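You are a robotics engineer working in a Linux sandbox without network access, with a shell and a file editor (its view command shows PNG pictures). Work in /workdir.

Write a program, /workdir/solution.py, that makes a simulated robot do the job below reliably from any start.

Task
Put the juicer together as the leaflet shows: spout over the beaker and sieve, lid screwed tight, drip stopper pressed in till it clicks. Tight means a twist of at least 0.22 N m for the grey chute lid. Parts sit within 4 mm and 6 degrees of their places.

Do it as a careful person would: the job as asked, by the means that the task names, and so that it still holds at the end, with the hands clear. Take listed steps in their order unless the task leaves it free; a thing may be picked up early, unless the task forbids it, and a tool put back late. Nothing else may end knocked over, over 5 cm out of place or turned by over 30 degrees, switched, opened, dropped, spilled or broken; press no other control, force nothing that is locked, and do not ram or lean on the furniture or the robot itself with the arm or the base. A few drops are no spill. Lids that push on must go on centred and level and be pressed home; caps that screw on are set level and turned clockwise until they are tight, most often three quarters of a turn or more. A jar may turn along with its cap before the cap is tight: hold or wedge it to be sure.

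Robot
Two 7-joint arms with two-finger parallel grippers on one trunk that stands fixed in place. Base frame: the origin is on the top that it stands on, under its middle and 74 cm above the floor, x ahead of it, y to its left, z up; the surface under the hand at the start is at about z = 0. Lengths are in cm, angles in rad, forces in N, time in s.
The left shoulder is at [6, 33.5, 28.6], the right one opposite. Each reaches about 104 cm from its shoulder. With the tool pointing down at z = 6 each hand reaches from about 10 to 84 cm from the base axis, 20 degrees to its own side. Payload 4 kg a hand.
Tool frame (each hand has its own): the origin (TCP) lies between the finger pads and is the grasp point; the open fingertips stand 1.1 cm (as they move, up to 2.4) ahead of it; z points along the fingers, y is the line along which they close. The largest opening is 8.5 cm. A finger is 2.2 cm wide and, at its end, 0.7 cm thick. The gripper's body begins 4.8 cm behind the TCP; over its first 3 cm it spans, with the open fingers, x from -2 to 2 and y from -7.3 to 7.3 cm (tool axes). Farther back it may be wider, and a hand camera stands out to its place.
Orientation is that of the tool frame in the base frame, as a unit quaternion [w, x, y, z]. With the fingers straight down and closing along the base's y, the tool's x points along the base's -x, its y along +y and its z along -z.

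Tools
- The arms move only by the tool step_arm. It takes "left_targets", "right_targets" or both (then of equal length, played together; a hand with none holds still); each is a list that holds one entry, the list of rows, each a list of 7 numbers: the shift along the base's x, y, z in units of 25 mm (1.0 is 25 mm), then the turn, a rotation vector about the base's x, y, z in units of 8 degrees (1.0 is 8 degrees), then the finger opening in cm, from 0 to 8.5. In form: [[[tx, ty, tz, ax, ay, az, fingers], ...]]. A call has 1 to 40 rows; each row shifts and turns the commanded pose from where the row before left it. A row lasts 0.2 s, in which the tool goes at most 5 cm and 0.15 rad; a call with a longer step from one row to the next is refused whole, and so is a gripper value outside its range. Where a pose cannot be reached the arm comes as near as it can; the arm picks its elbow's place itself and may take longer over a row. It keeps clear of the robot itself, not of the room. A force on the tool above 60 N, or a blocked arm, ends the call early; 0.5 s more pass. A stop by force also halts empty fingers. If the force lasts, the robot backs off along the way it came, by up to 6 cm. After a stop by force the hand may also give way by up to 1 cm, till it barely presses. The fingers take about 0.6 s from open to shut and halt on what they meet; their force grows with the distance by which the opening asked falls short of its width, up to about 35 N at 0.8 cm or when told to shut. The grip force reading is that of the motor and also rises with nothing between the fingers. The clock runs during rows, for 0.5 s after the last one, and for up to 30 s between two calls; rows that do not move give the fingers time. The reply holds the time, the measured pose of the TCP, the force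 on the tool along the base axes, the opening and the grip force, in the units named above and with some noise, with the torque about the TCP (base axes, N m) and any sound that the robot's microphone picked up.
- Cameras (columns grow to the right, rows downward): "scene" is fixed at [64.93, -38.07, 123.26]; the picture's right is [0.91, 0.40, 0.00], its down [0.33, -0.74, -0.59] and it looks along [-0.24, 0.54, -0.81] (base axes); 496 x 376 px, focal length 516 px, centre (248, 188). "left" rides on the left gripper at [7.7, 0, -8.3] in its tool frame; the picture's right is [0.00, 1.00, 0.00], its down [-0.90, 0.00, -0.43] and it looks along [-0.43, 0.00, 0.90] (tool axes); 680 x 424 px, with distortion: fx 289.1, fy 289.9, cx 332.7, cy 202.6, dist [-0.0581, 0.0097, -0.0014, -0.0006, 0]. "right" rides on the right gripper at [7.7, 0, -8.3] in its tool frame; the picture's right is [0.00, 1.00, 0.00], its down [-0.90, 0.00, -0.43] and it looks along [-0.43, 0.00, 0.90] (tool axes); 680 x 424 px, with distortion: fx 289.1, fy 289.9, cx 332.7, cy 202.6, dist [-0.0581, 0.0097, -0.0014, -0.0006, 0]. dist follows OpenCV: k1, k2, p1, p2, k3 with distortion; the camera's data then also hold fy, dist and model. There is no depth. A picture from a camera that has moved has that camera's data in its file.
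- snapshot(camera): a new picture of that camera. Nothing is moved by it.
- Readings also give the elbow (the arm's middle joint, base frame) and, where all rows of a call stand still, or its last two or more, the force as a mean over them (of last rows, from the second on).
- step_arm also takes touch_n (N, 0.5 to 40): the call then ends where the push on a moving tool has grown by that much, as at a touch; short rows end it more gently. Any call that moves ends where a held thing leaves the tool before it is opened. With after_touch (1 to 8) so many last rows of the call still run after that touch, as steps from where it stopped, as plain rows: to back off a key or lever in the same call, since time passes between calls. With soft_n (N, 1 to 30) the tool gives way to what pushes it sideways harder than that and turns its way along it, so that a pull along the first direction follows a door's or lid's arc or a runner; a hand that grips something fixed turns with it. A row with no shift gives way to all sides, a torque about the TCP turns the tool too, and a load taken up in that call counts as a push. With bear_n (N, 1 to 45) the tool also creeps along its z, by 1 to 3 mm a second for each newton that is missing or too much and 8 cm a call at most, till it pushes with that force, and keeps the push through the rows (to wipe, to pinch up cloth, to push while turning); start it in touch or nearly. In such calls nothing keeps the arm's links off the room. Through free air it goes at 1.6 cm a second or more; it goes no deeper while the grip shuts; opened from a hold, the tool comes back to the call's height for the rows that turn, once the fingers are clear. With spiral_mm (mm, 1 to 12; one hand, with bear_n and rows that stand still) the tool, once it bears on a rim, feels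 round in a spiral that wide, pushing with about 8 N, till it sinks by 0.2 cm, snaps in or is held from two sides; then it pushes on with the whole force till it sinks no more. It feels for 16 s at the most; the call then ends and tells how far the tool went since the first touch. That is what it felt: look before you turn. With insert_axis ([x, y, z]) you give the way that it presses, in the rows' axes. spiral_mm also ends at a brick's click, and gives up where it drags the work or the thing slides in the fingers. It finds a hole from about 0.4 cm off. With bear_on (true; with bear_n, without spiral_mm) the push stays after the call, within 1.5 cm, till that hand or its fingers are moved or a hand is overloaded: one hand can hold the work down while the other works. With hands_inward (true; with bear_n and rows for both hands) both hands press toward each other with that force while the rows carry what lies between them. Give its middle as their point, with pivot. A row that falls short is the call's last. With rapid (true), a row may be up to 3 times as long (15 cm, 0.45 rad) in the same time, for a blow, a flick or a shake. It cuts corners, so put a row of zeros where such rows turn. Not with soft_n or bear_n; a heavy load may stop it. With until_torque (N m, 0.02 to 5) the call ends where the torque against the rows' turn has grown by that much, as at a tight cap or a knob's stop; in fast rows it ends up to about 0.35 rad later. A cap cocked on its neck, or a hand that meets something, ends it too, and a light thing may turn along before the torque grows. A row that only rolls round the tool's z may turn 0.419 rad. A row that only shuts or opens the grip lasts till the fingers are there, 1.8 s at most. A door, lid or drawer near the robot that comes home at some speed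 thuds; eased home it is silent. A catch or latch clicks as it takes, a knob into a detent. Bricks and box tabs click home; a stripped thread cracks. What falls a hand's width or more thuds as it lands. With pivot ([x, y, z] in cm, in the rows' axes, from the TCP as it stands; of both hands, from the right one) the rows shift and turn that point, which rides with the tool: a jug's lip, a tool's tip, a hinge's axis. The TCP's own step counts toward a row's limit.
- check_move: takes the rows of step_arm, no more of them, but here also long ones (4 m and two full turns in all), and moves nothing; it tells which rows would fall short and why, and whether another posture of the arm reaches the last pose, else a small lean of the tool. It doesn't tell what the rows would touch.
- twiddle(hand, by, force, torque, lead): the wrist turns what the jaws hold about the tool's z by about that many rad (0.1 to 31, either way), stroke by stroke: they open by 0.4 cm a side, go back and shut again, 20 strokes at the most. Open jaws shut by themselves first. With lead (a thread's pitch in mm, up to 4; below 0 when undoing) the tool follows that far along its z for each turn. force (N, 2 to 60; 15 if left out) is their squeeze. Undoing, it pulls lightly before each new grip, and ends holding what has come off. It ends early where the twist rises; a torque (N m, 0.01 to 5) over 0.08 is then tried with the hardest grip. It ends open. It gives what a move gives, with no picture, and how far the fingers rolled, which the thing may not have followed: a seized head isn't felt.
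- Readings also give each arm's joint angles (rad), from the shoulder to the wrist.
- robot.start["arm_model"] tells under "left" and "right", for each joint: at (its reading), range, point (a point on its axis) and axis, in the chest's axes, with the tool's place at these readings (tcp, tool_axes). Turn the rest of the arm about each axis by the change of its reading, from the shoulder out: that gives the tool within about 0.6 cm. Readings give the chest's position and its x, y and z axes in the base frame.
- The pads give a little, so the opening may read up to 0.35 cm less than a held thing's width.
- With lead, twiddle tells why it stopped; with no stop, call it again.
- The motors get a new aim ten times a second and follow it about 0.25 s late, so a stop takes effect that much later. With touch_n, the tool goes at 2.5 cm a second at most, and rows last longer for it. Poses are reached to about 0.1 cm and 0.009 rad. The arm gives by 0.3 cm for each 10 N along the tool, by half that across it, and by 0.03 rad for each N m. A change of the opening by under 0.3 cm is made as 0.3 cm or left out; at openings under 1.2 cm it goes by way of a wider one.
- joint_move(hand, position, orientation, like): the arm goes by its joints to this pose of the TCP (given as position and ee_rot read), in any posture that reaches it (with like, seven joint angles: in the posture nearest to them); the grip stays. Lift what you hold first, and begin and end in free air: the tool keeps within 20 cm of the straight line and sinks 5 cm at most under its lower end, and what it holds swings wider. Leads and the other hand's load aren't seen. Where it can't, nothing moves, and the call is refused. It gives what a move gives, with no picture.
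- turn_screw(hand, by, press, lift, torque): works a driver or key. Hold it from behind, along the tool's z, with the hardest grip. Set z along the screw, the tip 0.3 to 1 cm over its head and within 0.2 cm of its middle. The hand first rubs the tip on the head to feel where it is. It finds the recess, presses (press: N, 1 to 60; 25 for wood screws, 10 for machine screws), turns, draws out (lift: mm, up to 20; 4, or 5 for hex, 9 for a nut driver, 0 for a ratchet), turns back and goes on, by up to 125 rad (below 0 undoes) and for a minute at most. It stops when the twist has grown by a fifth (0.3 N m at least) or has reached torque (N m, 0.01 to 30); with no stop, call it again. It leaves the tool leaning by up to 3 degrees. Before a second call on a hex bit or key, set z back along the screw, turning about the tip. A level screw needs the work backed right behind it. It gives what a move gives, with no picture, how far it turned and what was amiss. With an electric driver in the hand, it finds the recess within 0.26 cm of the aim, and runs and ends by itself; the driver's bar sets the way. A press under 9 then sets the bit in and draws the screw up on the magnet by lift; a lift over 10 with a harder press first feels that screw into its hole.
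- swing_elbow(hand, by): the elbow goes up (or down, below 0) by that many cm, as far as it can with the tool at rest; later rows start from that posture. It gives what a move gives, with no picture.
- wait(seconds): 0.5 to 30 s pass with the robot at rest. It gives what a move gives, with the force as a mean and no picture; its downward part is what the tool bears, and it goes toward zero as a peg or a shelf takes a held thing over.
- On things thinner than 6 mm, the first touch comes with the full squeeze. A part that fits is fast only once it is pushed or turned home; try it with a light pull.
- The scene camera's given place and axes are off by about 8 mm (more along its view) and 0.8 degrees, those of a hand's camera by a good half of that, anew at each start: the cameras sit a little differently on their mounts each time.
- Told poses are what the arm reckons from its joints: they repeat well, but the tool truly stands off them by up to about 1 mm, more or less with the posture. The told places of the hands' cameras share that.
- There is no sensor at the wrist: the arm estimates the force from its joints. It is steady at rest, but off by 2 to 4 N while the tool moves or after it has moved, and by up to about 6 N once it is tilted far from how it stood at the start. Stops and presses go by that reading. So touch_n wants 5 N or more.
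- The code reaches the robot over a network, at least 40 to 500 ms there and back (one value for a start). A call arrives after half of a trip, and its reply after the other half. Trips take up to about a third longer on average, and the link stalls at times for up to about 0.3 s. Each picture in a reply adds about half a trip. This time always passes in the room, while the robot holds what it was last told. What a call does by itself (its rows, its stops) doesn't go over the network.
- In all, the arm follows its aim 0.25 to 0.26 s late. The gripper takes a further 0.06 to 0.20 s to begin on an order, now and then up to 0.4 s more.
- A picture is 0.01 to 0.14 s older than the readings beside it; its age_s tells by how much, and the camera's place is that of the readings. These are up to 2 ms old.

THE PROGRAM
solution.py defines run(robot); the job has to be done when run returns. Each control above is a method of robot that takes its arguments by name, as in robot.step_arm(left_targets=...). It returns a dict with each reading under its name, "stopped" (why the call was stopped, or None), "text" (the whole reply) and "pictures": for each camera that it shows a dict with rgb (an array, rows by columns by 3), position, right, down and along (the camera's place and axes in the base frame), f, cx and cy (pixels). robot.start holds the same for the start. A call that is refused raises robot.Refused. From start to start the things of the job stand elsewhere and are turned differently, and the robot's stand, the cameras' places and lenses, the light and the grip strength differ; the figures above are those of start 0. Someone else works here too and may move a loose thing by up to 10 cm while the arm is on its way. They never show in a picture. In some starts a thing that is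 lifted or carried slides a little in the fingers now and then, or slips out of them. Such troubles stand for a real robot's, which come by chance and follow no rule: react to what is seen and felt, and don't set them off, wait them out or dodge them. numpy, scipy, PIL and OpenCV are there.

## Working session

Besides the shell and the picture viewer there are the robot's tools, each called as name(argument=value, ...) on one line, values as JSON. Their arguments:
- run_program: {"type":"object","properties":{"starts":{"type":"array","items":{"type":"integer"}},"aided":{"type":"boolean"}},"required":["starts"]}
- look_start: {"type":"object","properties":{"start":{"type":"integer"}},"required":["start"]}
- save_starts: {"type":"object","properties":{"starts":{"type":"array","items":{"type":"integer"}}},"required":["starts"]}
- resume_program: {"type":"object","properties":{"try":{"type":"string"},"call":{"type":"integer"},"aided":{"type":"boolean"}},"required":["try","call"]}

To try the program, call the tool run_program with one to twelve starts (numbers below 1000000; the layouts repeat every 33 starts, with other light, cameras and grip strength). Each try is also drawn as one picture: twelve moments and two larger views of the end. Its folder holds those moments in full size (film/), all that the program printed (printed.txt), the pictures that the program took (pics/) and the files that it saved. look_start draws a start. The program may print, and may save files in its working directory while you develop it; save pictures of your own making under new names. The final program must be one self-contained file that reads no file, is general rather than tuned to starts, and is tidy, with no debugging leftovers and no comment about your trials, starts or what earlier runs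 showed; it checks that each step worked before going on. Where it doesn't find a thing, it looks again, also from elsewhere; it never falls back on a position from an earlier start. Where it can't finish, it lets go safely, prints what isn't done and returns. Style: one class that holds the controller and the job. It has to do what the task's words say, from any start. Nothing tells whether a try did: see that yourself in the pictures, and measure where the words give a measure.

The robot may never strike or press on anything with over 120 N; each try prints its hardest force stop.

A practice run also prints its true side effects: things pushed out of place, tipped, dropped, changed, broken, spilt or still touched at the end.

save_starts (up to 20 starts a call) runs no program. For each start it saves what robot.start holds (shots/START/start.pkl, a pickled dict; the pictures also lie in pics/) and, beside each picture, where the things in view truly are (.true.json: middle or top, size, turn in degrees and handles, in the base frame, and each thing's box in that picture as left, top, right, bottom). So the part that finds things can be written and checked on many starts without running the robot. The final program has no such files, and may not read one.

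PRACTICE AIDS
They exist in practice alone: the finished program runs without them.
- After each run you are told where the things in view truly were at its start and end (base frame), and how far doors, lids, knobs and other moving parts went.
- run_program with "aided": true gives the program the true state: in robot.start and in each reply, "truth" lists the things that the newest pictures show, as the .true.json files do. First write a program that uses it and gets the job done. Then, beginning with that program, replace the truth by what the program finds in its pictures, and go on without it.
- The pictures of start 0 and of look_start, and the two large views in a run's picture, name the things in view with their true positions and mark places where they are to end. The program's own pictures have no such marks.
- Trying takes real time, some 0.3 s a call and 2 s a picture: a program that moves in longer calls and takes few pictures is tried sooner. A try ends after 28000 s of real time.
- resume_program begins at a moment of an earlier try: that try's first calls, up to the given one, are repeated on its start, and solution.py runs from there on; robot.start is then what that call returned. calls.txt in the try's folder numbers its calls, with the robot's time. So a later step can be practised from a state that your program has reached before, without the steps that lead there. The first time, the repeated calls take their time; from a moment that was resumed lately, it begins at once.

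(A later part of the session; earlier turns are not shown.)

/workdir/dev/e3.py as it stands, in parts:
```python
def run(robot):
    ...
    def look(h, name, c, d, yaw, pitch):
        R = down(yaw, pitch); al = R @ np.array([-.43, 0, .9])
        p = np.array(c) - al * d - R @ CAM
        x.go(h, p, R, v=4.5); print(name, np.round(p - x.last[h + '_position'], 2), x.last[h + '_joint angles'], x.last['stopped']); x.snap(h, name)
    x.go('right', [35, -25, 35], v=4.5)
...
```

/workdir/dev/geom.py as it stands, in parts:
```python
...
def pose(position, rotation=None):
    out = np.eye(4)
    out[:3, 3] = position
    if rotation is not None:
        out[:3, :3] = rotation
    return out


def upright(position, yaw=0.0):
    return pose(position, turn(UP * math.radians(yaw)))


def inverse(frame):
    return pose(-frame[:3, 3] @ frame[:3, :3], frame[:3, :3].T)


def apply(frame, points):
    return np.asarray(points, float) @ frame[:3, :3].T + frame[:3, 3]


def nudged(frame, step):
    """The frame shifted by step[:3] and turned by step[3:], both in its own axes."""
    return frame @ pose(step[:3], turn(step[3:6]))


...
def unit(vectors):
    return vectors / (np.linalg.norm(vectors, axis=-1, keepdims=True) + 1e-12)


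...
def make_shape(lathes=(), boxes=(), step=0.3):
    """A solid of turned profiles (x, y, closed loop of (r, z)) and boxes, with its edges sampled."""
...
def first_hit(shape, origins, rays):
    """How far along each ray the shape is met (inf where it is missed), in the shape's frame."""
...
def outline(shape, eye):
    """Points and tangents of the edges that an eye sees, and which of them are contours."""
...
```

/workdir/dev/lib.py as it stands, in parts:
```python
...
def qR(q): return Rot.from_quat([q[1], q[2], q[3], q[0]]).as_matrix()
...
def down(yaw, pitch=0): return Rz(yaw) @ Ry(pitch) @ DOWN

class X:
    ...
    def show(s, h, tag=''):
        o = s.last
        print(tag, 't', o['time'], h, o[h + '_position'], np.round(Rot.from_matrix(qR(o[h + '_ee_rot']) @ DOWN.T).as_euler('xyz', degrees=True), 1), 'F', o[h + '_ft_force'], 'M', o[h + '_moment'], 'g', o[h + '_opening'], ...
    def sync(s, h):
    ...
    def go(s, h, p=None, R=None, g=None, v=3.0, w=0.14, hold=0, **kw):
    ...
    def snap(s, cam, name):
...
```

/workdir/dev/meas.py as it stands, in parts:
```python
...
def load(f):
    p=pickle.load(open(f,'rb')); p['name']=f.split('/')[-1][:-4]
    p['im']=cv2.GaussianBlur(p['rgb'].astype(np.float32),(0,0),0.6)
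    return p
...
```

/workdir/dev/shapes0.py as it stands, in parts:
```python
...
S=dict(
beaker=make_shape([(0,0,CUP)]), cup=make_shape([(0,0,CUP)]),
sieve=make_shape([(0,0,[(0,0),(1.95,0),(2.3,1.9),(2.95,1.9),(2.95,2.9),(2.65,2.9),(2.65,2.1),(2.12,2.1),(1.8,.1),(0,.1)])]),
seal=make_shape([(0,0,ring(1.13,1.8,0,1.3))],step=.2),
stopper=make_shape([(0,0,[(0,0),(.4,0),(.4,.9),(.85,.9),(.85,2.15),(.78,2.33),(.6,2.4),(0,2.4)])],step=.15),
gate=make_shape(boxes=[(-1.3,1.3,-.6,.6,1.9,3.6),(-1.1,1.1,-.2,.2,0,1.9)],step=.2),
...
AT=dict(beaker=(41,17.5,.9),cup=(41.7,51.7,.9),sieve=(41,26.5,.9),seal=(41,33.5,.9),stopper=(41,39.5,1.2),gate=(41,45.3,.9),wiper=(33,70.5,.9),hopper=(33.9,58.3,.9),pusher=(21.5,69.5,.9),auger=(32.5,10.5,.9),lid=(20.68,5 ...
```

View /workdir/pics/a.png

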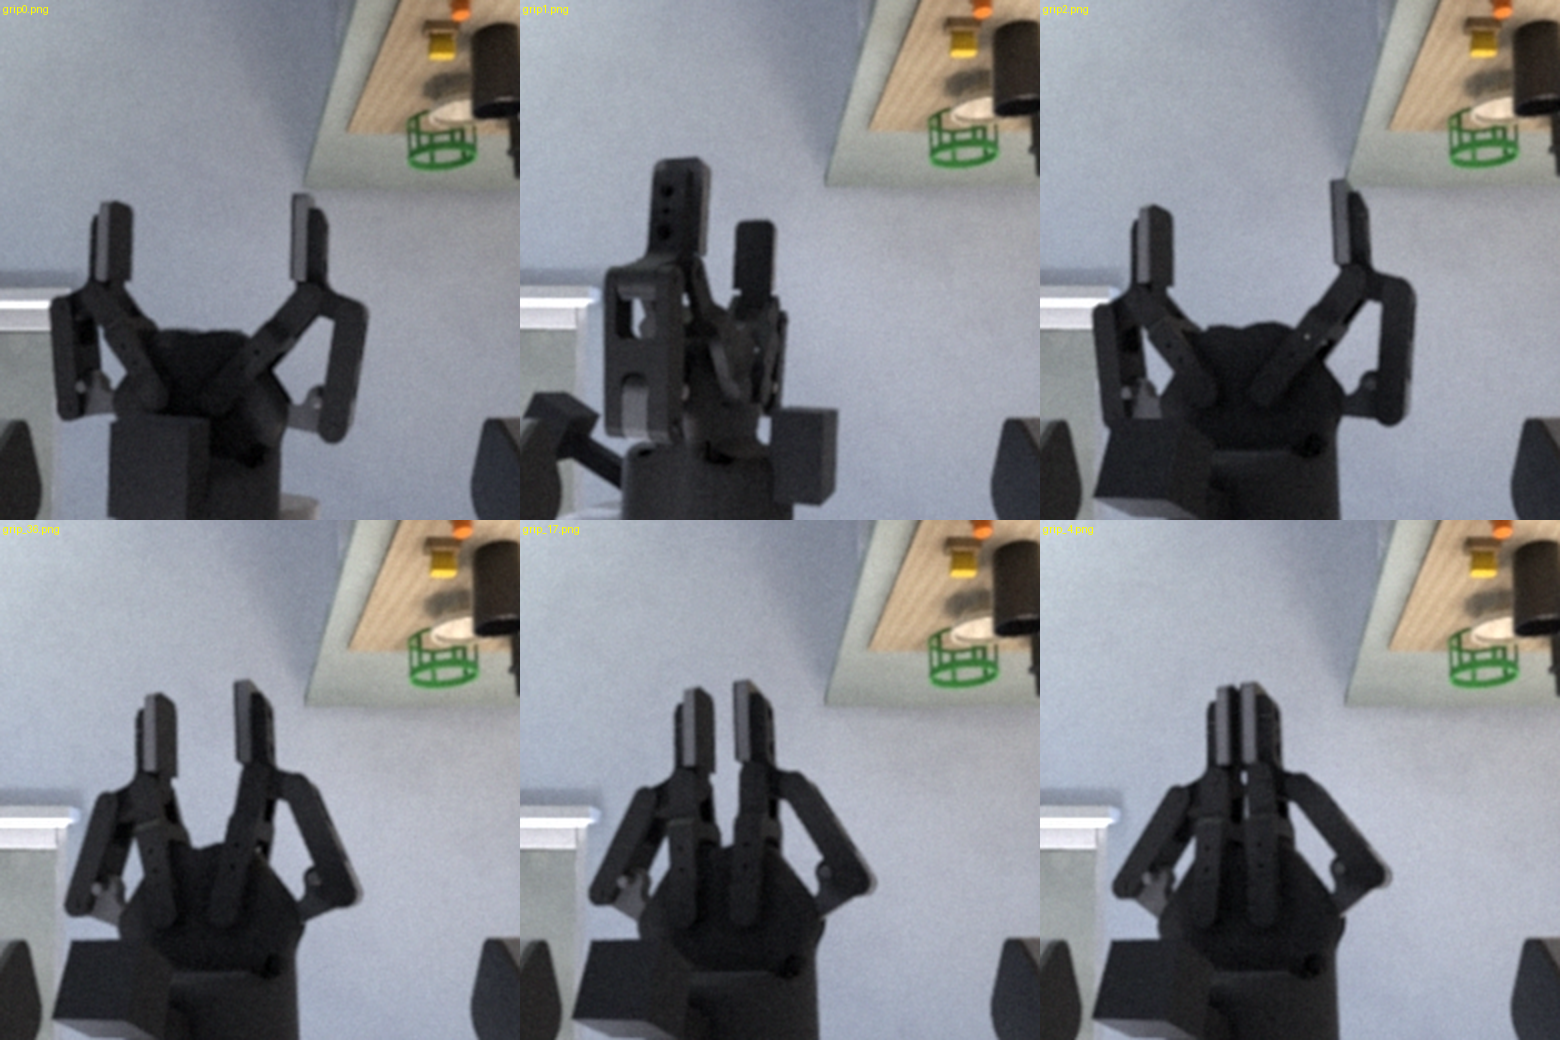

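```bash
cd /workdir && cat > dev/vis.py <<'EOF'


# ---------------------------------------------------------------- pictures

def fingertip(opening):
    """How far the fingertips stand ahead of the TCP."""
    return 5.715 * math.sqrt(1 - (opening / 11.43 - 0.085) ** 2) - 3.25


def gripper_boxes(opening):
    """Fingers, links, body and camera as boxes in the tool frame."""
    inner, tip = opening / 2, fingertip(opening)
    finger = [(1.1, inner, inner + 0.75, tip - 0.7, tip),
              (1.1, inner, inner + 1.45, tip - 4.2, tip - 0.7),
              (1.9, inner, inner + 3.1, tip - 5.8, tip - 4.2),
              (1.9, 0.5, 5.0 + inner / 2, -7.0, tip - 5.8),
              (1.9, 0.5, 7.3, -10.0, -7.0)]
    boxes = [(-x, x, *sorted((side * y0, side * y1)), z0, z1) for x, y0, y1, z0, z1 in finger for side in (-1, 1)]
    return boxes + [(-2.0, 2.0, -4.0, 4.0, -8.0, -4.8), (-6.0, 4.5, -4.5, 4.5, -26.0, -8.0)]


def make_view(picture, tool, opening):
    rgb = picture["rgb"].astype(np.float32)
    axes = Rotation.from_matrix(np.array([picture[k] for k in ("right", "down", "along")]).T).as_matrix()
    return Record(rgb=rgb, smooth=cv2.GaussianBlur(rgb, (0, 0), 0.7), told=pose(picture["position"], axes),
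                  focal=np.array([picture["f"], picture.get("fy", picture["f"])]),
                  centre=np.array([picture["cx"], picture["cy"]]), dist=picture.get("dist", np.zeros(5)),
                  tool=tool, hand=make_shape(boxes=gripper_boxes(opening), step=9.0))


def project(view, points):
    """Pixels of points given in the camera's frame."""
    depth = np.maximum(points[..., 2], 0.5)
    x, y = points[..., 0] / depth, points[..., 1] / depth
    k1, k2, p1, p2, k3 = view.dist
    r2 = np.minimum(x * x + y * y, 4.0)
    radial = 1 + r2 * (k1 + r2 * (k2 + r2 * k3))
    return np.stack([x * radial + 2 * p1 * x * y + p2 * (r2 + 2 * x * x),
                     y * radial + p1 * (r2 + 2 * y * y) + 2 * p2 * x * y], -1) * view.focal + view.centre


def within(view, pixels, margin=5):
    return ((pixels > margin) & (pixels < np.array(view.rgb.shape[1::-1]) - margin)).all(-1)


def sample(image, pixels, mode=cv2.INTER_LINEAR):
    pixels = pixels.astype(np.float32)
    return cv2.remap(image, pixels[..., 0], pixels[..., 1], mode, borderMode=cv2.BORDER_REPLICATE)


def unhidden(points, eye, blockers):
    """Which points an eye sees past the blockers, each a (shape, frame)."""
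    free = np.ones(len(points), bool)
    for shape, frame in blockers:
        back = inverse(frame)
        origin = apply(back, eye)
        rays = apply(back, points) - origin
        length = np.linalg.norm(rays, axis=1)
        free &= first_hit(shape, origin, rays / length[:, None]) > length - 0.15
    return free


def seen_outline(view, camera, shape, frame, blockers):
    """The shape's visible edge points (own frame), their pixels and their normals in the picture."""
    points, tangents, contour = outline(shape, apply(inverse(frame), camera[:3, 3]))
    local = inverse(camera) @ frame
    pixels = project(view, apply(local, points))
    keep = within(view, pixels) & unhidden(apply(frame, points), camera[:3, 3], [(view.hand, view.tool)] + blockers)
    along = unit(project(view, apply(local, points + 0.01 * tangents)) - pixels)
    return points[keep], pixels[keep], along[keep, ::-1] * (1, -1), contour[keep]


def edge_offsets(view, pixels, normals, width, count=5):
    """The strongest edges along each normal: their offsets in pixels and strengths from 0 to 1."""
    steps = np.arange(-width - 1.5, width + 1.6, 0.5)
    line = pixels[:, None] + steps[:, None] * normals[:, None]
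    along = normals[:, None, ::-1] * (1, -1)
    colour = sum(sample(view.smooth, line + k * along, cv2.INTER_CUBIC) for k in (-1.3, 0, 1.3)) / 3
    colour = np.sqrt(np.maximum(colour, 0) + 12) * 22
    slope = np.linalg.norm(colour[:, 2:] - colour[:, :-2], axis=2)
    before, here, after = slope[:, :-2], slope[:, 1:-1], slope[:, 2:]
    strength = np.where((here > before) & (here >= after), here ** 2 / (here ** 2 + 36), 0)
    offset = steps[2:-2] + 0.25 * np.clip((before - after) / (before - 2 * here + after - 1e-6), -1, 1)
    order = np.argsort(-strength, 1)[:, :count]
    return np.take_along_axis(offset, order, 1), np.take_along_axis(strength, order, 1)


def fit(scene, sigma, spreads=(4, 2.5, 1.5, 1.0, 0.7), start=None):
    """Fits unknowns with the given prior spread so that modelled edges lie on pictured ones.

    scene(x) lists (view, camera, shape, frame, blockers). Returns x and each entry's share of matched contour.
    """
    sigma = np.asarray(sigma, float)
    x = np.zeros(len(sigma)) if start is None else np.array(start, float)
    shares = np.zeros(len(scene(x)))
    for spread in spreads:
        trials = [scene(x + 1e-4 * step) for step in np.eye(len(x))]
        rows = []
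        for i, (view, camera, shape, frame, blockers) in enumerate(scene(x)):
            points, pixels, normals, contour = seen_outline(view, camera, shape, frame, blockers)
            if len(points) < 12:
                continue
            moved = [project(view, apply(inverse(t[i][1]) @ t[i][3], points)) for t in trials]
            slopes = ((np.array(moved) - pixels) * normals).sum(2).T / 1e-4
            weights = np.where(contour, 1.0, 0.6) * min(1.0, 60 / len(points))
            rows.append((slopes, *edge_offsets(view, pixels, normals, 2 + 2.5 * spread), weights,
                         np.full(len(points), i), contour))
        if not rows:
            break
        slopes, offsets, strengths, weights, owner, contour = map(np.concatenate, zip(*rows))
        step = np.zeros(len(x))
        for _ in range(8):
            votes = strengths * np.exp(-0.5 * ((offsets - (slopes @ step)[:, None]) / spread) ** 2)
            votes *= (weights / (votes.sum(1) + 0.3) / max(spread, 0.7) ** 2)[:, None]
            normal = slopes.T @ (slopes * votes.sum(1)[:, None]) + np.diag(sigma ** -2)
            step = np.linalg.solve(normal, slopes.T @ (votes * offsets).sum(1) - x / sigma ** 2)
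        x += step
        matched = (strengths * np.exp(-0.5 * ((offsets - (slopes @ step)[:, None]) / 0.9) ** 2)).max(1)
        shares = np.bincount(owner, matched * contour, len(shares)) / (np.bincount(owner, contour, len(shares)) + 1e-9)
    return x, shares
EOF
cat > dev/tools.py <<'EOF'
import pickle, glob, sys
for f in ('geom','vis'): exec(open(f'/workdir/dev/{f}.py').read())
def qpose(p,q): return pose(p,Rotation.from_quat([q[1],q[2],q[3],q[0]]).as_matrix())
def loadv(f,h='left'):
    p=pickle.load(open(f,'rb')); v=make_view(p,qpose(p[h+'_position'],p[h+'_ee_rot']),p[h+'_opening']); v.name=f.split('/')[-1][:-4]; v.raw=p; return v
def tile(v,camera,items,size=480,blockers=[],label=''):
    U=[];C=[]
    for sh,F in items:
        P,uv,n,con=seen_outline(v,camera,sh,F,blockers); U.append(uv); C.append(con)
    uv=np.concatenate(U); con=np.concatenate(C)
    if len(uv)<3: return cv2.resize(np.uint8(v.rgb[:,:,::-1]),(size,size))
    m=(uv.min(0)+uv.max(0))/2; k=size/((uv.max(0)-uv.min(0)).max()*1.1+6)
    M=np.array([[k,0,size/2-k*m[0]],[0,k,size/2-k*m[1]]])
    im=cv2.warpAffine(np.uint8(v.rgb[:,:,::-1]),M,(size,size),flags=cv2.INTER_CUBIC)
    for q,cc in zip(uv@M[:,:2].T+M[:,2],con): cv2.circle(im,tuple(int(round(a*16)) for a in q),13,(255,0,255) if cc else (255,200,0),-1,cv2.LINE_AA,4)
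    cv2.putText(im,'%s %s %.1fpx/cm'%(getattr(v,'name',''),label,abs(k)*289/np.linalg.norm(camera[:3,3]-apply(items[0][1],items[0][0].middle))),(3,12),0,.45,(0,255,255)); return im
def sheet(t,cols,out='/workdir/pics/a.png'):
    t=list(t)
    while len(t)%cols: t.append(t[0]*0)
    cv2.imwrite(out,np.vstack([np.hstack(t[i:i+cols]) for i in range(0,len(t),cols)]))
np.set_printoptions(precision=3,suppress=True,linewidth=170)
EOF
cat > dev/m4.py <<'EOF'
exec(open('dev/tools.py').read()); exec(open('dev/shapes0.py').read())
import time
V=[loadv(f) for f in sorted(glob.glob('runs/006_start0/b*.pkl')+glob.glob('runs/006_start0/gate*.pkl'))]
AT['basket']=(32.5,.5,.9)
names=['lid','seal','sieve','hopper','beaker','wiper','bowl','base']
pairs=[(v,i) for v in V for i,n in enumerate(names) if np.linalg.norm(v.told[:3,3]-AT[n])<38 and within(v,project(v,apply(inverse(v.told),np.add(AT[n],S[n].middle))),60)]
print(len(pairs))
def scene(x):
    cams={v.name:nudged(v.told,x[:6]) for v in V}; F=[upright(np.add(AT[n],x[6+3*i:9+3*i])) for i,n in enumerate(names)]
    return [(v,cams[v.name],S[names[i]],F[i],[]) for v,i in pairs]
t=time.time()
x,sh=fit(scene,[.5]*3+[.01]*3+[.02]*3*len(names),spreads=(8,6,4,2.5,1.5,1,.7,.7)); print(time.time()-t)
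print(x[:6],x[6:].reshape(-1,3)); print({n:np.mean([s for s,(v,i) in zip(sh,pairs) if i==k]).round(2) for k,n in enumerate(names)})
np.save('dev/cal006.npy',x[:6])
EOF
python3 dev/m4.py
```

```text
Traceback (most recent call last):
  File "/workdir/dev/m4.py", line 3, in <module>
    V=[loadv(f) for f in sorted(glob.glob('runs/006_start0/b*.pkl')+glob.glob('runs/006_start0/gate*.pkl'))]
       ~~~~~^^^
  File "<string>", line 5, in loadv
KeyError: 'left_position'
```

```bash
cd /workdir && python3 - <<'EOF'
exec(open('dev/tools.py').read())
L=[]
for i in range(35):
    s=pickle.load(open(f'shots/{i}/start.pkl','rb'))
    for h in ('left','right'):
        T=qpose(s[h+'_position'],s[h+'_ee_rot']); v=make_view(s['pictures'][h],T,8.5); M=inverse(T)@v.told
        L.append(np.r_[M[:3,3],np.degrees(Rotation.from_matrix(M[:3,:3]).as_euler('ZXY')),v.focal,v.centre,v.dist])
L=np.array(L); print(L.mean(0),L.std(0))
EOF
cat >> dev/tools.py <<'EOF'
a_=math.radians(25.5)
LENS=pose((7.67,0,-8.3),np.array([[0,1,0],[-math.cos(a_),0,-math.sin(a_)],[-math.sin(a_),0,math.cos(a_)]]).T)
def loadv(f,h='left',g=8.5):
    p=pickle.load(open(f,'rb')); v=make_view(p,None,p.get('opening',g)); v.tool=p['tool'] if 'tool' in p else v.told@inverse(LENS); v.name=f.split('/')[-1][:-4]; v.raw=p; return v
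EOF
python3 dev/m4.py
```

```text
[  7.644  -0.061  -8.3    90.009 -25.487   0.005 289.1   289.9   332.7   202.6    -0.058   0.01   -0.001  -0.001   0.   ] [0.017 0.016 0.029 0.067 0.059 0.06  0.    0.    0.    0.    0.    0.    0.    0.    0.   ]
55
4.009888172149658
[-0.01  -0.145  0.271 -0.005 -0.001  0.01 ] [[ 0.015 -0.013 -0.016]
 [ 0.002 -0.014 -0.009]
 [-0.013 -0.013 -0.013]
 [-0.006 -0.025 -0.013]
 [-0.002 -0.021  0.021]
 [ 0.     0.     0.   ]
 [ 0.006 -0.018  0.019]
 [-0.013 -0.017  0.123]]
{'lid': np.float64(0.76), 'seal': np.float64(0.69), 'sieve': np.float64(0.65), 'hopper': np.float64(0.53), 'beaker': np.float64(0.57), 'wiper': np.float64(nan), 'bowl': np.float64(0.59), 'base': np.float64(0.65)}
numpy/_core/fromnumeric.py:3860: RuntimeWarning: Mean of empty slice.
  return _methods._mean(a, axis=axis, dtype=dtype,
numpy/_core/_methods.py:144: RuntimeWarning: invalid value encountered in scalar divide
  ret = ret.dtype.type(ret / rcount)
```

```bash
cd /workdir && sed -i 's/LENS=pose((7.67,0,-8.3)/LENS=pose((7.644,-.061,-8.3)/' dev/tools.py && cat > dev/m5.py <<'EOF'
exec(open('dev/tools.py').read()); exec(open('dev/shapes0.py').read())
V=[]
for run,pat in (('006_start0','[bg]a*'),('006_start0','bo*'),('005_start21','*')):
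    cal=np.load(f'dev/cal{run[:3]}.npy')[:6]
    if run[:3]=='005':
        VV=[loadv(f) for f in sorted(glob.glob(f'runs/{run}/{pat}.pkl'))]; names=['lid','seal','sieve','hopper','beaker','wiper']
        pairs=[(v,n) for v in VV for n in names if np.linalg.norm(v.told[:3,3]-AT[n])<34 and within(v,project(v,apply(inverse(v.told),np.add(AT[n],S[n].middle))),60)]
        cal,_=fit(lambda x:[(v,nudged(v.told,x),S[n],upright(AT[n]),[]) for v,n in pairs],[.5]*3+[.01]*3,start=cal,spreads=(1,.7,.7)); print(cal)
    for f in sorted(glob.glob(f'runs/{run}/{pat}.pkl')):
        v=loadv(f); v.cam=nudged(v.told,cal); v.run=run[:3]; V.append(v)
def curve(P,T):
    e=np.stack(np.broadcast_arrays(P,T,UP,-UP),1); return Record(edges=e,cones=np.zeros((0,6)),boxes=np.zeros((0,3,2)),middle=P.mean(0),reach=0,step=.3)
def views(n,c=None,d=32):
    c=np.add(AT[n],S[n].middle if c is None else c)
    return [v for v in V if np.linalg.norm(v.cam[:3,3]-c)<d and within(v,project(v,apply(inverse(v.cam),c)),50) and not(n=='basket' and v.run=='005')]
def fcirc(n,cx,cy,r,z,free=False,sp=(1.5,1,.7,.7),block=True):
    a=np.arange(60)*np.pi/30; sh=curve(np.stack([r*np.cos(a),r*np.sin(a),0*a],1),np.stack([-np.sin(a),np.cos(a),0*a],1)); vs=views(n,(cx,cy,z))
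    def scene(x):
        F=upright(np.add(AT[n],(cx+x[0],cy+x[1],z+x[3])))@np.diag([1+x[2]/r,1+x[2]/r,1,1])
        return [(v,v.cam,sh,F,[(S[n],upright(AT[n]))] if block else []) for v in vs]
    x,s=fit(scene,[.3 if free else .001]*2+[.3,.3],spreads=sp); print(n,'circle',(cx,cy,r,z),'->',np.add((cx,cy,r,z),x),len(vs),s[s>0].mean().round(2))
def fline(n,p,q,sp=(1.5,1,.7,.7)):
    p,q=np.array(p,float),np.array(q,float); sh=curve(np.linspace(p,q,24)-p,unit(q-p)); vs=views(n,(p+q)/2)
    x,s=fit(lambda x:[(v,v.cam,sh,upright(np.add(AT[n],p+x)),[(S[n],upright(AT[n]))]) for v in vs],[.3]*3,spreads=sp); print(n,'line',p,q,'->',p+x,len(vs),s[s>0].mean().round(2))
AT['basket']=(32.5,.5,.9)
EOF
cat > dev/m6.py <<'EOF'
exec(open('dev/m5.py').read())
for a in [(0,-10,3.15,.9),(0,-10,2.8,.9),(0,10,3.15,.9),(0,10,2.8,.9),(0,0,.45,14.55),(0,0,5.6,9.6),(0,0,6,.1),(0,0,.5,9.9)]: fcirc('base',*a,free=True,sp=(2,1.5,1,.7))
for h,z in ((3.55,10.5),(3.55,9.9),(3.05,9.9),(3.25,10.5)):
    fline('base',(h,-3,z),(h,3,z)); fline('base',(-h,-3,z),(-h,3,z)); fline('base',(-3,h,z),(3,h,z)); fline('base',(-3,-h,z),(3,-h,z))
fline('base',(4,7,.3),(4,10,.3));fline('base',(-4,-7,.3),(-4,-11,.3));fline('base',(-1.5,-13.8,.3),(1.5,-13.8,.3))
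for a in [(0,0,5.4,6),(0,0,5.05,5.9),(0,0,5.05,1.1),(0,0,5.4,.8),(0,0,1.05,2.2),(0,0,.58,2.2),(0,0,1.05,1.1),(0,-8.5,.9,3.4),(0,-8.5,.45,3.4),(0,-8.5,.9,2.4)]: fcirc('bowl',*a,free=True,block=a[1]==0)
for a in [(0,0,4.25,7),(0,0,3.9,7),(0,0,4.15,5),(0,0,3.8,5),(0,0,3.2,0),(0,0,1.87,.35),(0,0,3.05,.35)]: fcirc('basket',*a,sp=(2,1.5,1,.7))
for a in [(0,0,1.8,1.3),(0,0,1.1,1.25),(0,0,1.1,0)]: fcirc('seal',*a)
for a in [(0,0,2.65,2.9),(0,0,2.12,2.1),(0,0,2.95,1.85),(0,0,1.95,0)]: fcirc('sieve',*a)
for a in [(0,0,2.6,0),(0,0,2.42,.35)]: fcirc('beaker',*a)
sheet([tile(v,v.cam,[(S['bowl'],upright(AT['bowl']))],600) for v in V if v.name in ('bowl_270_-12','bowl_90_-12','bowl_210_20','bowl_150_-12')]+[tile(v,v.cam,[(S['gate'],upright(AT['gate']))],600) for v in V if v.name in ('gate_160_-15','gate_90_-20')],3)
EOF
python3 dev/m6.py
```

```text
[-0.135 -0.048  0.264 -0.008  0.     0.004]
base circle (0, -10, 3.15, 0.9) -> [  0.001 -10.016   3.141   1.056] 9 0.9
base circle (0, -10, 2.8, 0.9) -> [  0.003 -10.02    2.715   0.903] 9 0.87
base circle (0, 10, 3.15, 0.9) -> [-0.022 10.025  2.899  0.737] 10 0.8
base circle (0, 10, 2.8, 0.9) -> [0.012 9.902 2.812 0.537] 10 0.77
base circle (0, 0, 0.45, 14.55) -> [-0.009 -0.006  0.509 14.457] 16 0.78
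base circle (0, 0, 5.6, 9.6) -> [-0.003 -0.015  5.571  9.678] 16 0.82
base circle (0, 0, 6, 0.1) -> [-0.032  0.091  6.019  0.141] 7 0.84
base circle (0, 0, 0.5, 9.9) -> [-0.005 -0.011  0.492 10.008] 16 0.88
base line [ 3.55 -3.   10.5 ] [ 3.55  3.   10.5 ] -> [ 3.575 -3.    10.612] 18 0.79
base line [-3.55 -3.   10.5 ] [-3.55  3.   10.5 ] -> [-3.584 -3.    10.627] 17 0.9
base line [-3.    3.55 10.5 ] [ 3.    3.55 10.5 ] -> [-3.     3.547 10.644] 17 0.86
base line [-3.   -3.55 10.5 ] [ 3.   -3.55 10.5 ] -> [-3.    -3.648 10.393] 16 0.84
base line [ 3.55 -3.    9.9 ] [3.55 3.   9.9 ] -> [ 3.606 -3.    10.074] 19 0.85
base line [-3.55 -3.    9.9 ] [-3.55  3.    9.9 ] -> [-3.589 -3.    10.604] 16 0.9
base line [-3.    3.55  9.9 ] [3.   3.55 9.9 ] -> [-3.     3.561 10.041] 17 0.77
base line [-3.   -3.55  9.9 ] [ 3.   -3.55  9.9 ] -> [-3.    -3.648 10.391] 16 0.84
base line [ 3.05 -3.    9.9 ] [3.05 3.   9.9 ] -> [ 3.24  -3.     9.835] 19 0.98
base line [-3.05 -3.    9.9 ] [-3.05  3.    9.9 ] -> [-3.107 -3.    10.045] 17 0.97
base line [-3.    3.05  9.9 ] [3.   3.05 9.9 ] -> [-3.     3.099 10.04 ] 17 0.97
base line [-3.   -3.05  9.9 ] [ 3.   -3.05  9.9 ] -> [-3.    -3.204  9.893] 16 0.82
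base line [ 3.25 -3.   10.5 ] [ 3.25  3.   10.5 ] -> [ 3.229 -3.    10.674] 18 0.72
base line [-3.25 -3.   10.5 ] [-3.25  3.   10.5 ] -> [-3.209 -3.    10.798] 17 0.69
base line [-3.    3.25 10.5 ] [ 3.    3.25 10.5 ] -> [-3.     3.06  10.531] 17 0.76
base line [-3.   -3.25 10.5 ] [ 3.   -3.25 10.5 ] -> [-3.    -3.222 10.722] 16 0.69
base line [4.  7.  0.3] [ 4.  10.   0.3] -> [3.961 7.    0.485] 13 0.78
base line [-4.  -7.   0.3] [ -4.  -11.    0.3] -> [-4.026 -7.     0.18 ] 4 0.93
base line [ -1.5 -13.8   0.3] [  1.5 -13.8   0.3] -> [ -1.5   -13.857   0.202] 10 0.9
bowl circle (0, 0, 5.4, 6) -> [ 0.002 -0.009  5.406  6.009] 16 0.83
bowl circle (0, 0, 5.05, 5.9) -> [-0.001 -0.008  4.982  5.844] 15 0.84
bowl circle (0, 0, 5.05, 1.1) -> [-0.002 -0.011  5.003  1.173] 15 0.66
bowl circle (0, 0, 5.4, 0.8) -> [-0.001 -0.01   5.412  0.805] 15 0.83
bowl circle (0, 0, 1.05, 2.2) -> [-0.002 -0.011  1.103  2.192] 15 0.87
bowl circle (0, 0, 0.58, 2.2) -> [-0.006 -0.01   0.554  2.201] 15 0.94
bowl circle (0, 0, 1.05, 1.1) -> [-0.017 -0.021  1.02   1.094] 15 0.85
bowl circle (0, -8.5, 0.9, 3.4) -> [-0.008 -8.608  0.845  3.353] 14 0.81
bowl circle (0, -8.5, 0.45, 3.4) -> [ 0.012 -8.605  0.405  3.315] 14 0.85
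bowl circle (0, -8.5, 0.9, 2.4) -> [-0.002 -8.612  0.832  2.457] 14 0.6
basket circle (0, 0, 4.25, 7) -> [-0.    -0.     4.239  6.984] 10 0.82
basket circle (0, 0, 3.9, 7) -> [-0.    -0.     3.822  7.001] 10 0.74
basket circle (0, 0, 4.15, 5) -> [-0.    -0.     4.221  5.01 ] 11 0.9
basket circle (0, 0, 3.8, 5) -> [-0.    -0.     4.223  5.016] 11 0.91
basket circle (0, 0, 3.2, 0) -> [ 0.    -0.     3.026  0.436] 10 0.84
basket circle (0, 0, 1.87, 0.35) -> [-0.    -0.     1.901  0.188] 10 0.91
basket circle (0, 0, 3.05, 0.35) -> [ 0.    -0.     3.026  0.437] 10 0.84
seal circle (0, 0, 1.8, 1.3) -> [0.    0.001 1.789 1.27 ] 11 0.87
seal circle (0, 0, 1.1, 1.25) -> [0.    0.001 1.143 1.15 ] 11 0.89
seal circle (0, 0, 1.1, 0) -> [0.    0.    1.238 0.05 ] 11 0.79
sieve circle (0, 0, 2.65, 2.9) -> [-0.     0.001  2.647  2.89 ] 11 0.85
sieve circle (0, 0, 2.12, 2.1) -> [-0.     0.001  2.115  2.077] 10 0.89
sieve circle (0, 0, 2.95, 1.85) -> [0.    0.001 2.94  1.75 ] 10 0.81
sieve circle (0, 0, 1.95, 0) -> [-0.     0.     2.165  0.454] 10 0.61
beaker circle (0, 0, 2.6, 0) -> [-0.   -0.    2.57  0.09] 13 0.72
beaker circle (0, 0, 2.42, 0.35) -> [0.    0.    2.421 0.414] 11 0.87
```

View /workdir/pics/a.png

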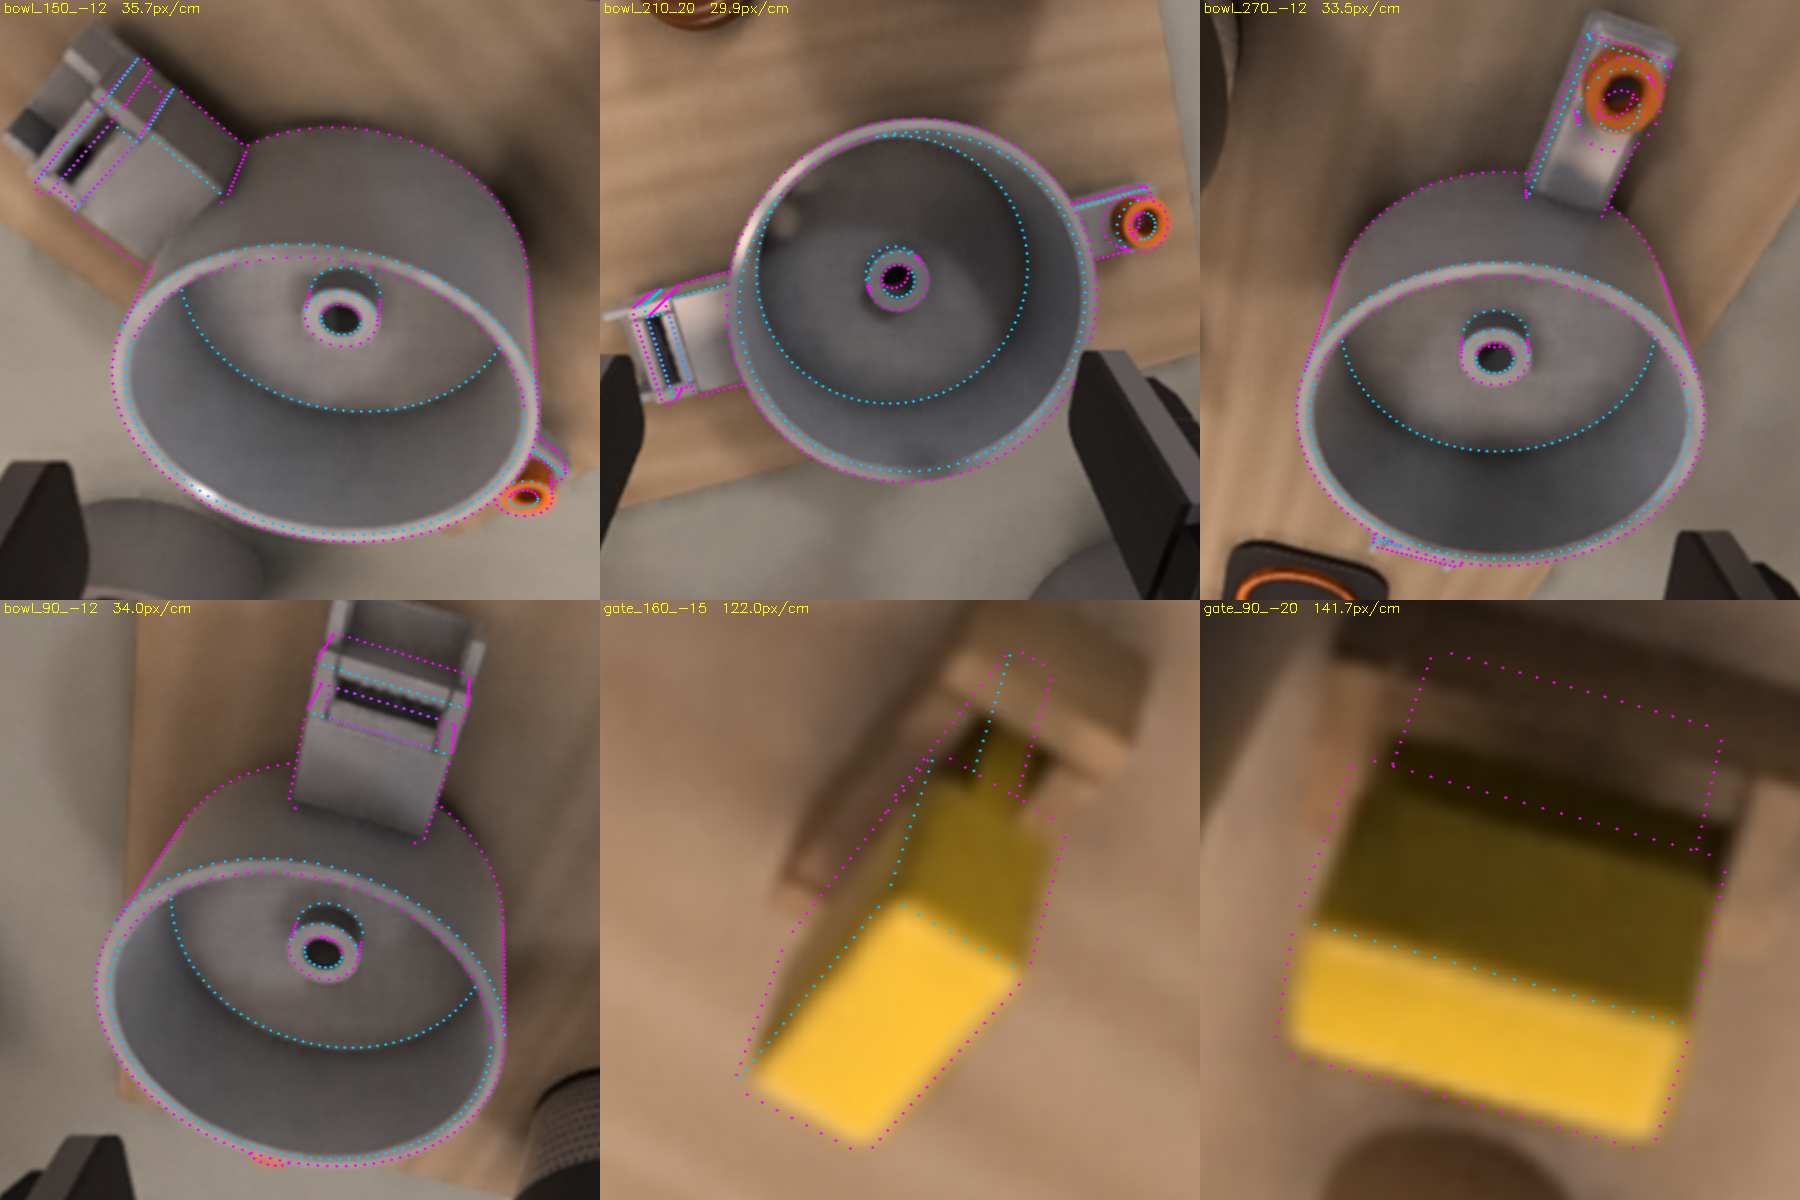

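```bash
cd /workdir && cat > dev/m6.py <<'EOF'
exec(open('dev/m5.py').read())
# rectified top views of the outlet at two heights
t=[]
for z,c in ((3.6,8),(2.45,-8)):
  for nm in ('top_bowl','bowl_270_20','bowl_90_20','bowl_90_-12') if c>0 else ('top_bowl','bowl_90_20','bowl_270_20','bowl_270_-12'):
    v=[v for v in V if v.name==nm][0]
    X,Y=np.meshgrid(np.arange(-2.5,2.5,1/80),np.arange(-2.5,2.5,1/80)+c,indexing='ij')
    uv=project(v,apply(inverse(v.cam),np.stack([X,Y,0*X+z],-1)+AT['bowl']))
    im=np.uint8(np.clip(sample(v.rgb,uv,cv2.INTER_CUBIC)[...,::-1],0,255)).copy()
    for i in range(0,400,40):
        for j in range(0,400,40): cv2.circle(im,(j,i),2 if (i,j)==(200,200) else 1,(255,0,255),-1)
    t.append(im)
for nm,x in (('side_bowl',1.7),('side_auger',1.7),('side_bowl',1.0),('side_basket',1.0)):
    v=[v for v in V if v.name==nm][0]
    Z,Y=np.meshgrid(np.arange(5,0,-1/80),np.arange(-2.5,2.5,1/80)+(8 if x>1.5 else -8),indexing='ij')
    uv=project(v,apply(inverse(v.cam),np.stack([0*Z+x,Y,Z],-1)+AT['bowl']))
    im=np.uint8(np.clip(sample(v.rgb,uv,cv2.INTER_CUBIC)[...,::-1],0,255)).copy()
    for i in range(0,400,40):
        for j in range(0,400,40): cv2.circle(im,(j,i),2 if (i,j)==(200,200) else 1,(255,0,255),-1)
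    t.append(im)
sheet(t,4)
for y in (7.6,8.3,8.7): fline('bowl',(-1,y,3.6),(1,y,3.6))
for x in (-1.7,1.7): fline('bowl',(x,5.7,3.6),(x,7.3,3.6))
for x in (-1,1): fline('bowl',(x,-5.7,2.4),(x,-7.6,2.4))
for x in (-1.25,1.25): fline('gate',(x,-.4,3.55),(x,.4,3.55))
for y in (-.55,.55): fline('gate',(-1,y,3.55),(1,y,3.55)); fline('gate',(-1,y,2.1),(1,y,2.1))
EOF
python3 dev/m6.py
```

```text
[-0.135 -0.048  0.264 -0.008  0.     0.004]
bowl line [-1.   7.6  3.6] [1.  7.6 3.6] -> [-1.     7.474  3.415] 13 0.48
bowl line [-1.   8.3  3.6] [1.  8.3 3.6] -> [-1.     8.488  3.321] 13 0.77
bowl line [-1.   8.7  3.6] [1.  8.7 3.6] -> [-1.     8.715  4.069] 13 0.5
bowl line [-1.7  5.7  3.6] [-1.7  7.3  3.6] -> [-1.898  5.7    3.748] 13 0.27
bowl line [1.7 5.7 3.6] [1.7 7.3 3.6] -> [1.659 5.7   3.29 ] 15 0.95
bowl line [-1.  -5.7  2.4] [-1.  -7.6  2.4] -> [-1.  -5.7  2.4] 14 nan
bowl line [ 1.  -5.7  2.4] [ 1.  -7.6  2.4] -> [ 0.815 -5.7    2.039] 15 0.67
gate line [-1.25 -0.4   3.55] [-1.25  0.4   3.55] -> [-1.299 -0.4    3.534] 12 0.82
gate line [ 1.25 -0.4   3.55] [1.25 0.4  3.55] -> [ 1.275 -0.4    3.544] 11 0.93
gate line [-1.   -0.55  3.55] [ 1.   -0.55  3.55] -> [-1.001 -0.561  3.538] 12 0.82
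gate line [-1.   -0.55  2.1 ] [ 1.   -0.55  2.1 ] -> [-1.    -0.61   2.182] 11 0.61
gate line [-1.    0.55  3.55] [1.   0.55 3.55] -> [-1.     0.554  3.528] 11 0.85
gate line [-1.    0.55  2.1 ] [1.   0.55 2.1 ] -> [-1.     0.578  2.093] 11 0.76<string>:24: RuntimeWarning: Mean of empty slice.
numpy/_core/_methods.py:144: RuntimeWarning: invalid value encountered in scalar divide
  ret = ret.dtype.type(ret / rcount)
```

View /workdir/pics/a.png

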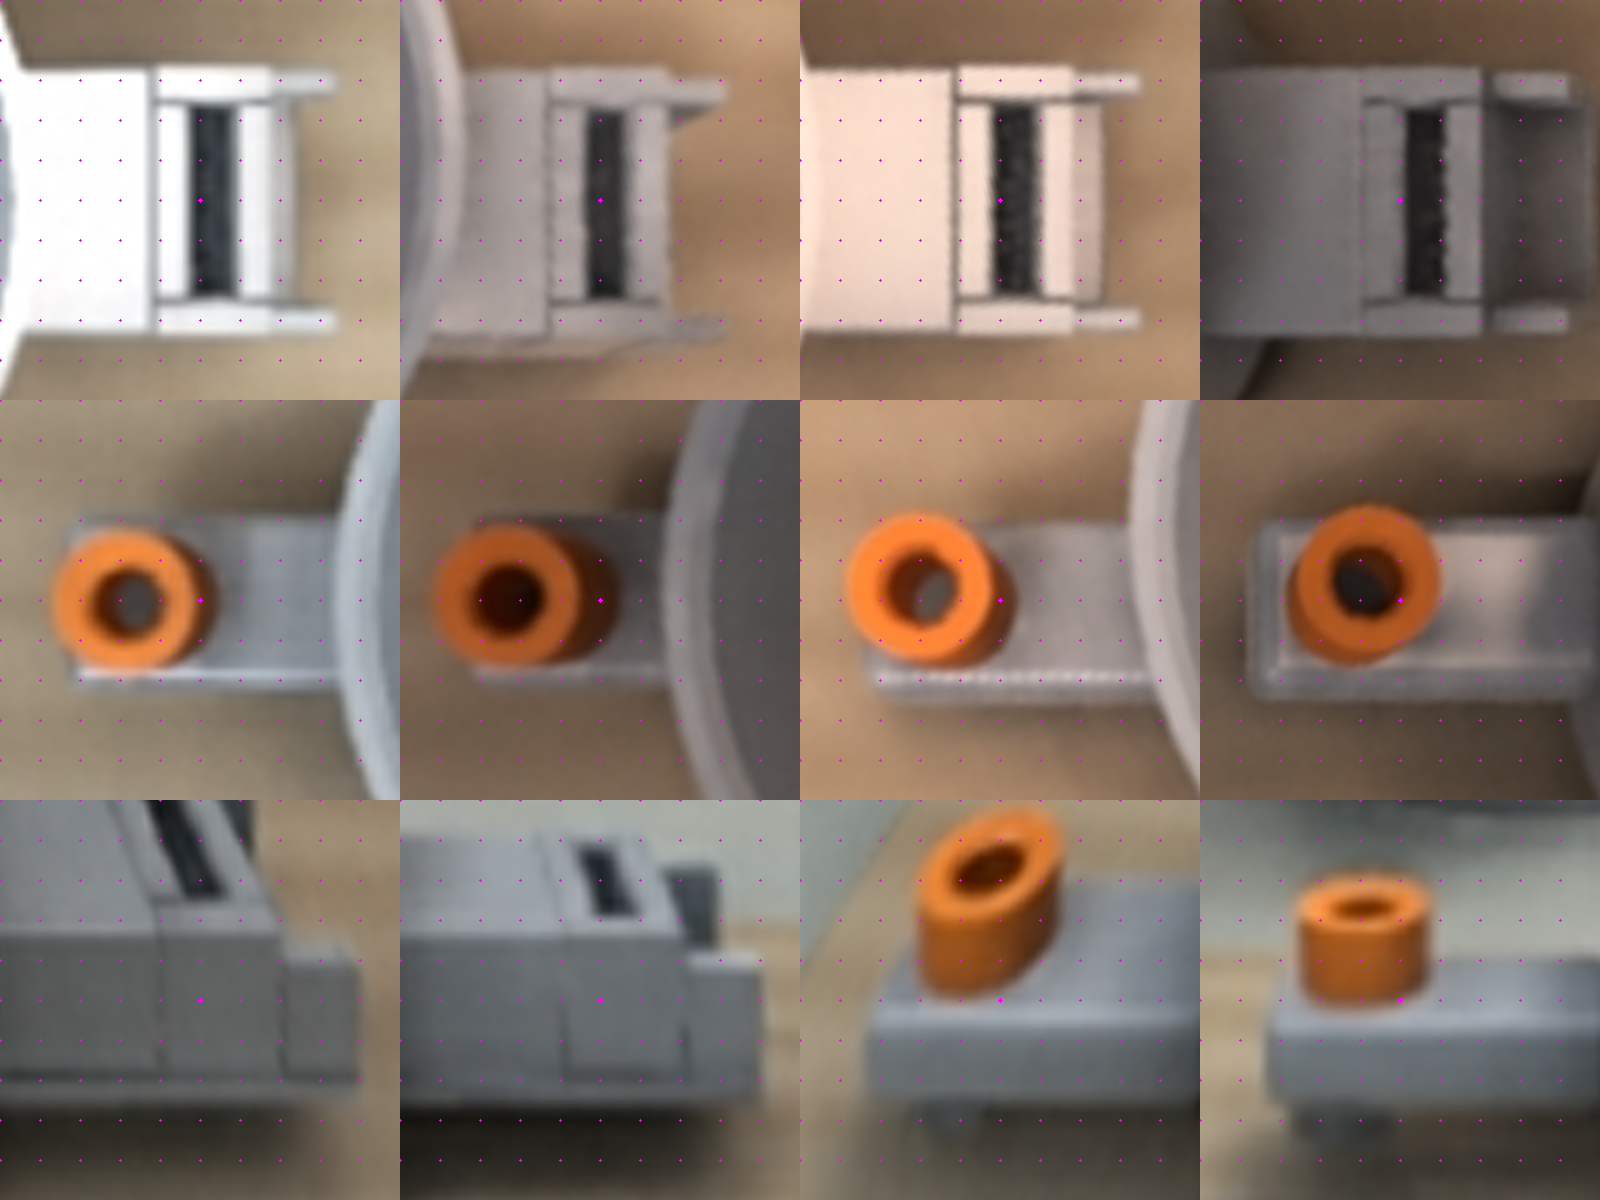

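```bash
cd /workdir && cat > dev/e4.py <<'EOF'
def run(robot):
    x = X(robot)
    def sh(tag):
        o = x.last
        print(tag, o['time'], 'err', np.round(o['left_position'] - x.p['left'], 2), 'pos', o['left_position'], 'rot', np.round(Rot.from_matrix(qR(o['left_ee_rot']) @ x.R['left'].T).as_rotvec(degrees=True), 2), 'F', o['left_ft_force'], 'M', o['left_moment'], 'g', o['left_opening'], o['left_finger_force'], o['stopped'], [l for l in o['text'].split('\n') if not l.startswith(('time', 'left', 'right_', 'chest'))])
    def wait(t=0.5):
        x.last = robot.wait(seconds=t); sh('wait')
    x.go('right', [35, -25, 35], v=4.5)
    x.go('left', [23.5, 35, 30], down(-150), v=4.5); sh('go'); wait(); wait()
    o = robot.check_move(left_targets=[[[0, 0, -2, 0, 0, 0, 8.5], [0, 0, -2, 0, 0, 0, 8.5], [0, 0, -2, 0, 0, 0, 8.5], [0, 0, -2, 0, 0, 0, 8.5], [0, 0, 8, 0, 0, 0, 8.5], [0, 0, 0, 0, 0, 20, 8.5], [0, 0, 0, 0, 0, 10, 8.5]]]); print(o)
    o = robot.check_move(left_targets=[[[0, 0, -2, 0, 0, 0, 8.5]]]); print(o)
    x.go('left', [23.5, 35, 19], v=2); sh('go'); wait()
    for d in ([.05, 0, 0], [.05, 0, 0], [-.05, 0, 0], [0, .05, 0], [0, -.1, 0], [.2, 0, 0], [0, 0, -.5]):
        x.go('left', x.p['left'] + d); sh(str(d))
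    wait()
    x.go('left', [23.5, 35, 19], g=0, hold=4); sh('shut')
    x.go('left', [23.5, 35, 16.5], v=.1, touch_n=6); sh('touch'); wait()
    x.go('left', x.p['left'] + [0, 0, 1], v=.5); sh('up'); wait()
    x.go('left', [23.5, 35, 16.5], v=.3, touch_n=6); sh('touch'); wait()
    x.go('left', x.p['left'] + [0, 0, 1], v=.5); sh('up')
    x.go('left', hold=4, bear_n=10); sh('bear'); wait()
    x.go('left', x.p['left'] + [0, 0, 2], v=.5); sh('up')
    x.go('left', [41, 17.5, 20], down(-90), g=7.5); sh('above')
    x.go('left', [41, 17.5, 9.3], v=1.5); sh('down')
    x.go('left', g=0); sh('grip'); wait()
    x.go('left', [41, 17.5, 14], v=1.5); sh('lift'); wait()
    x.snap('left', 'held')
    x.go('left', [41, 17.5, 9], v=.3, touch_n=6); sh('set'); wait()
    x.go('left', g=7); sh('open')
    x.go('left', [41, 17.5, 20]); sh('up')
EOF
cat dev/lib.py dev/e4.py > solution.py
```

```text
(no output)
```

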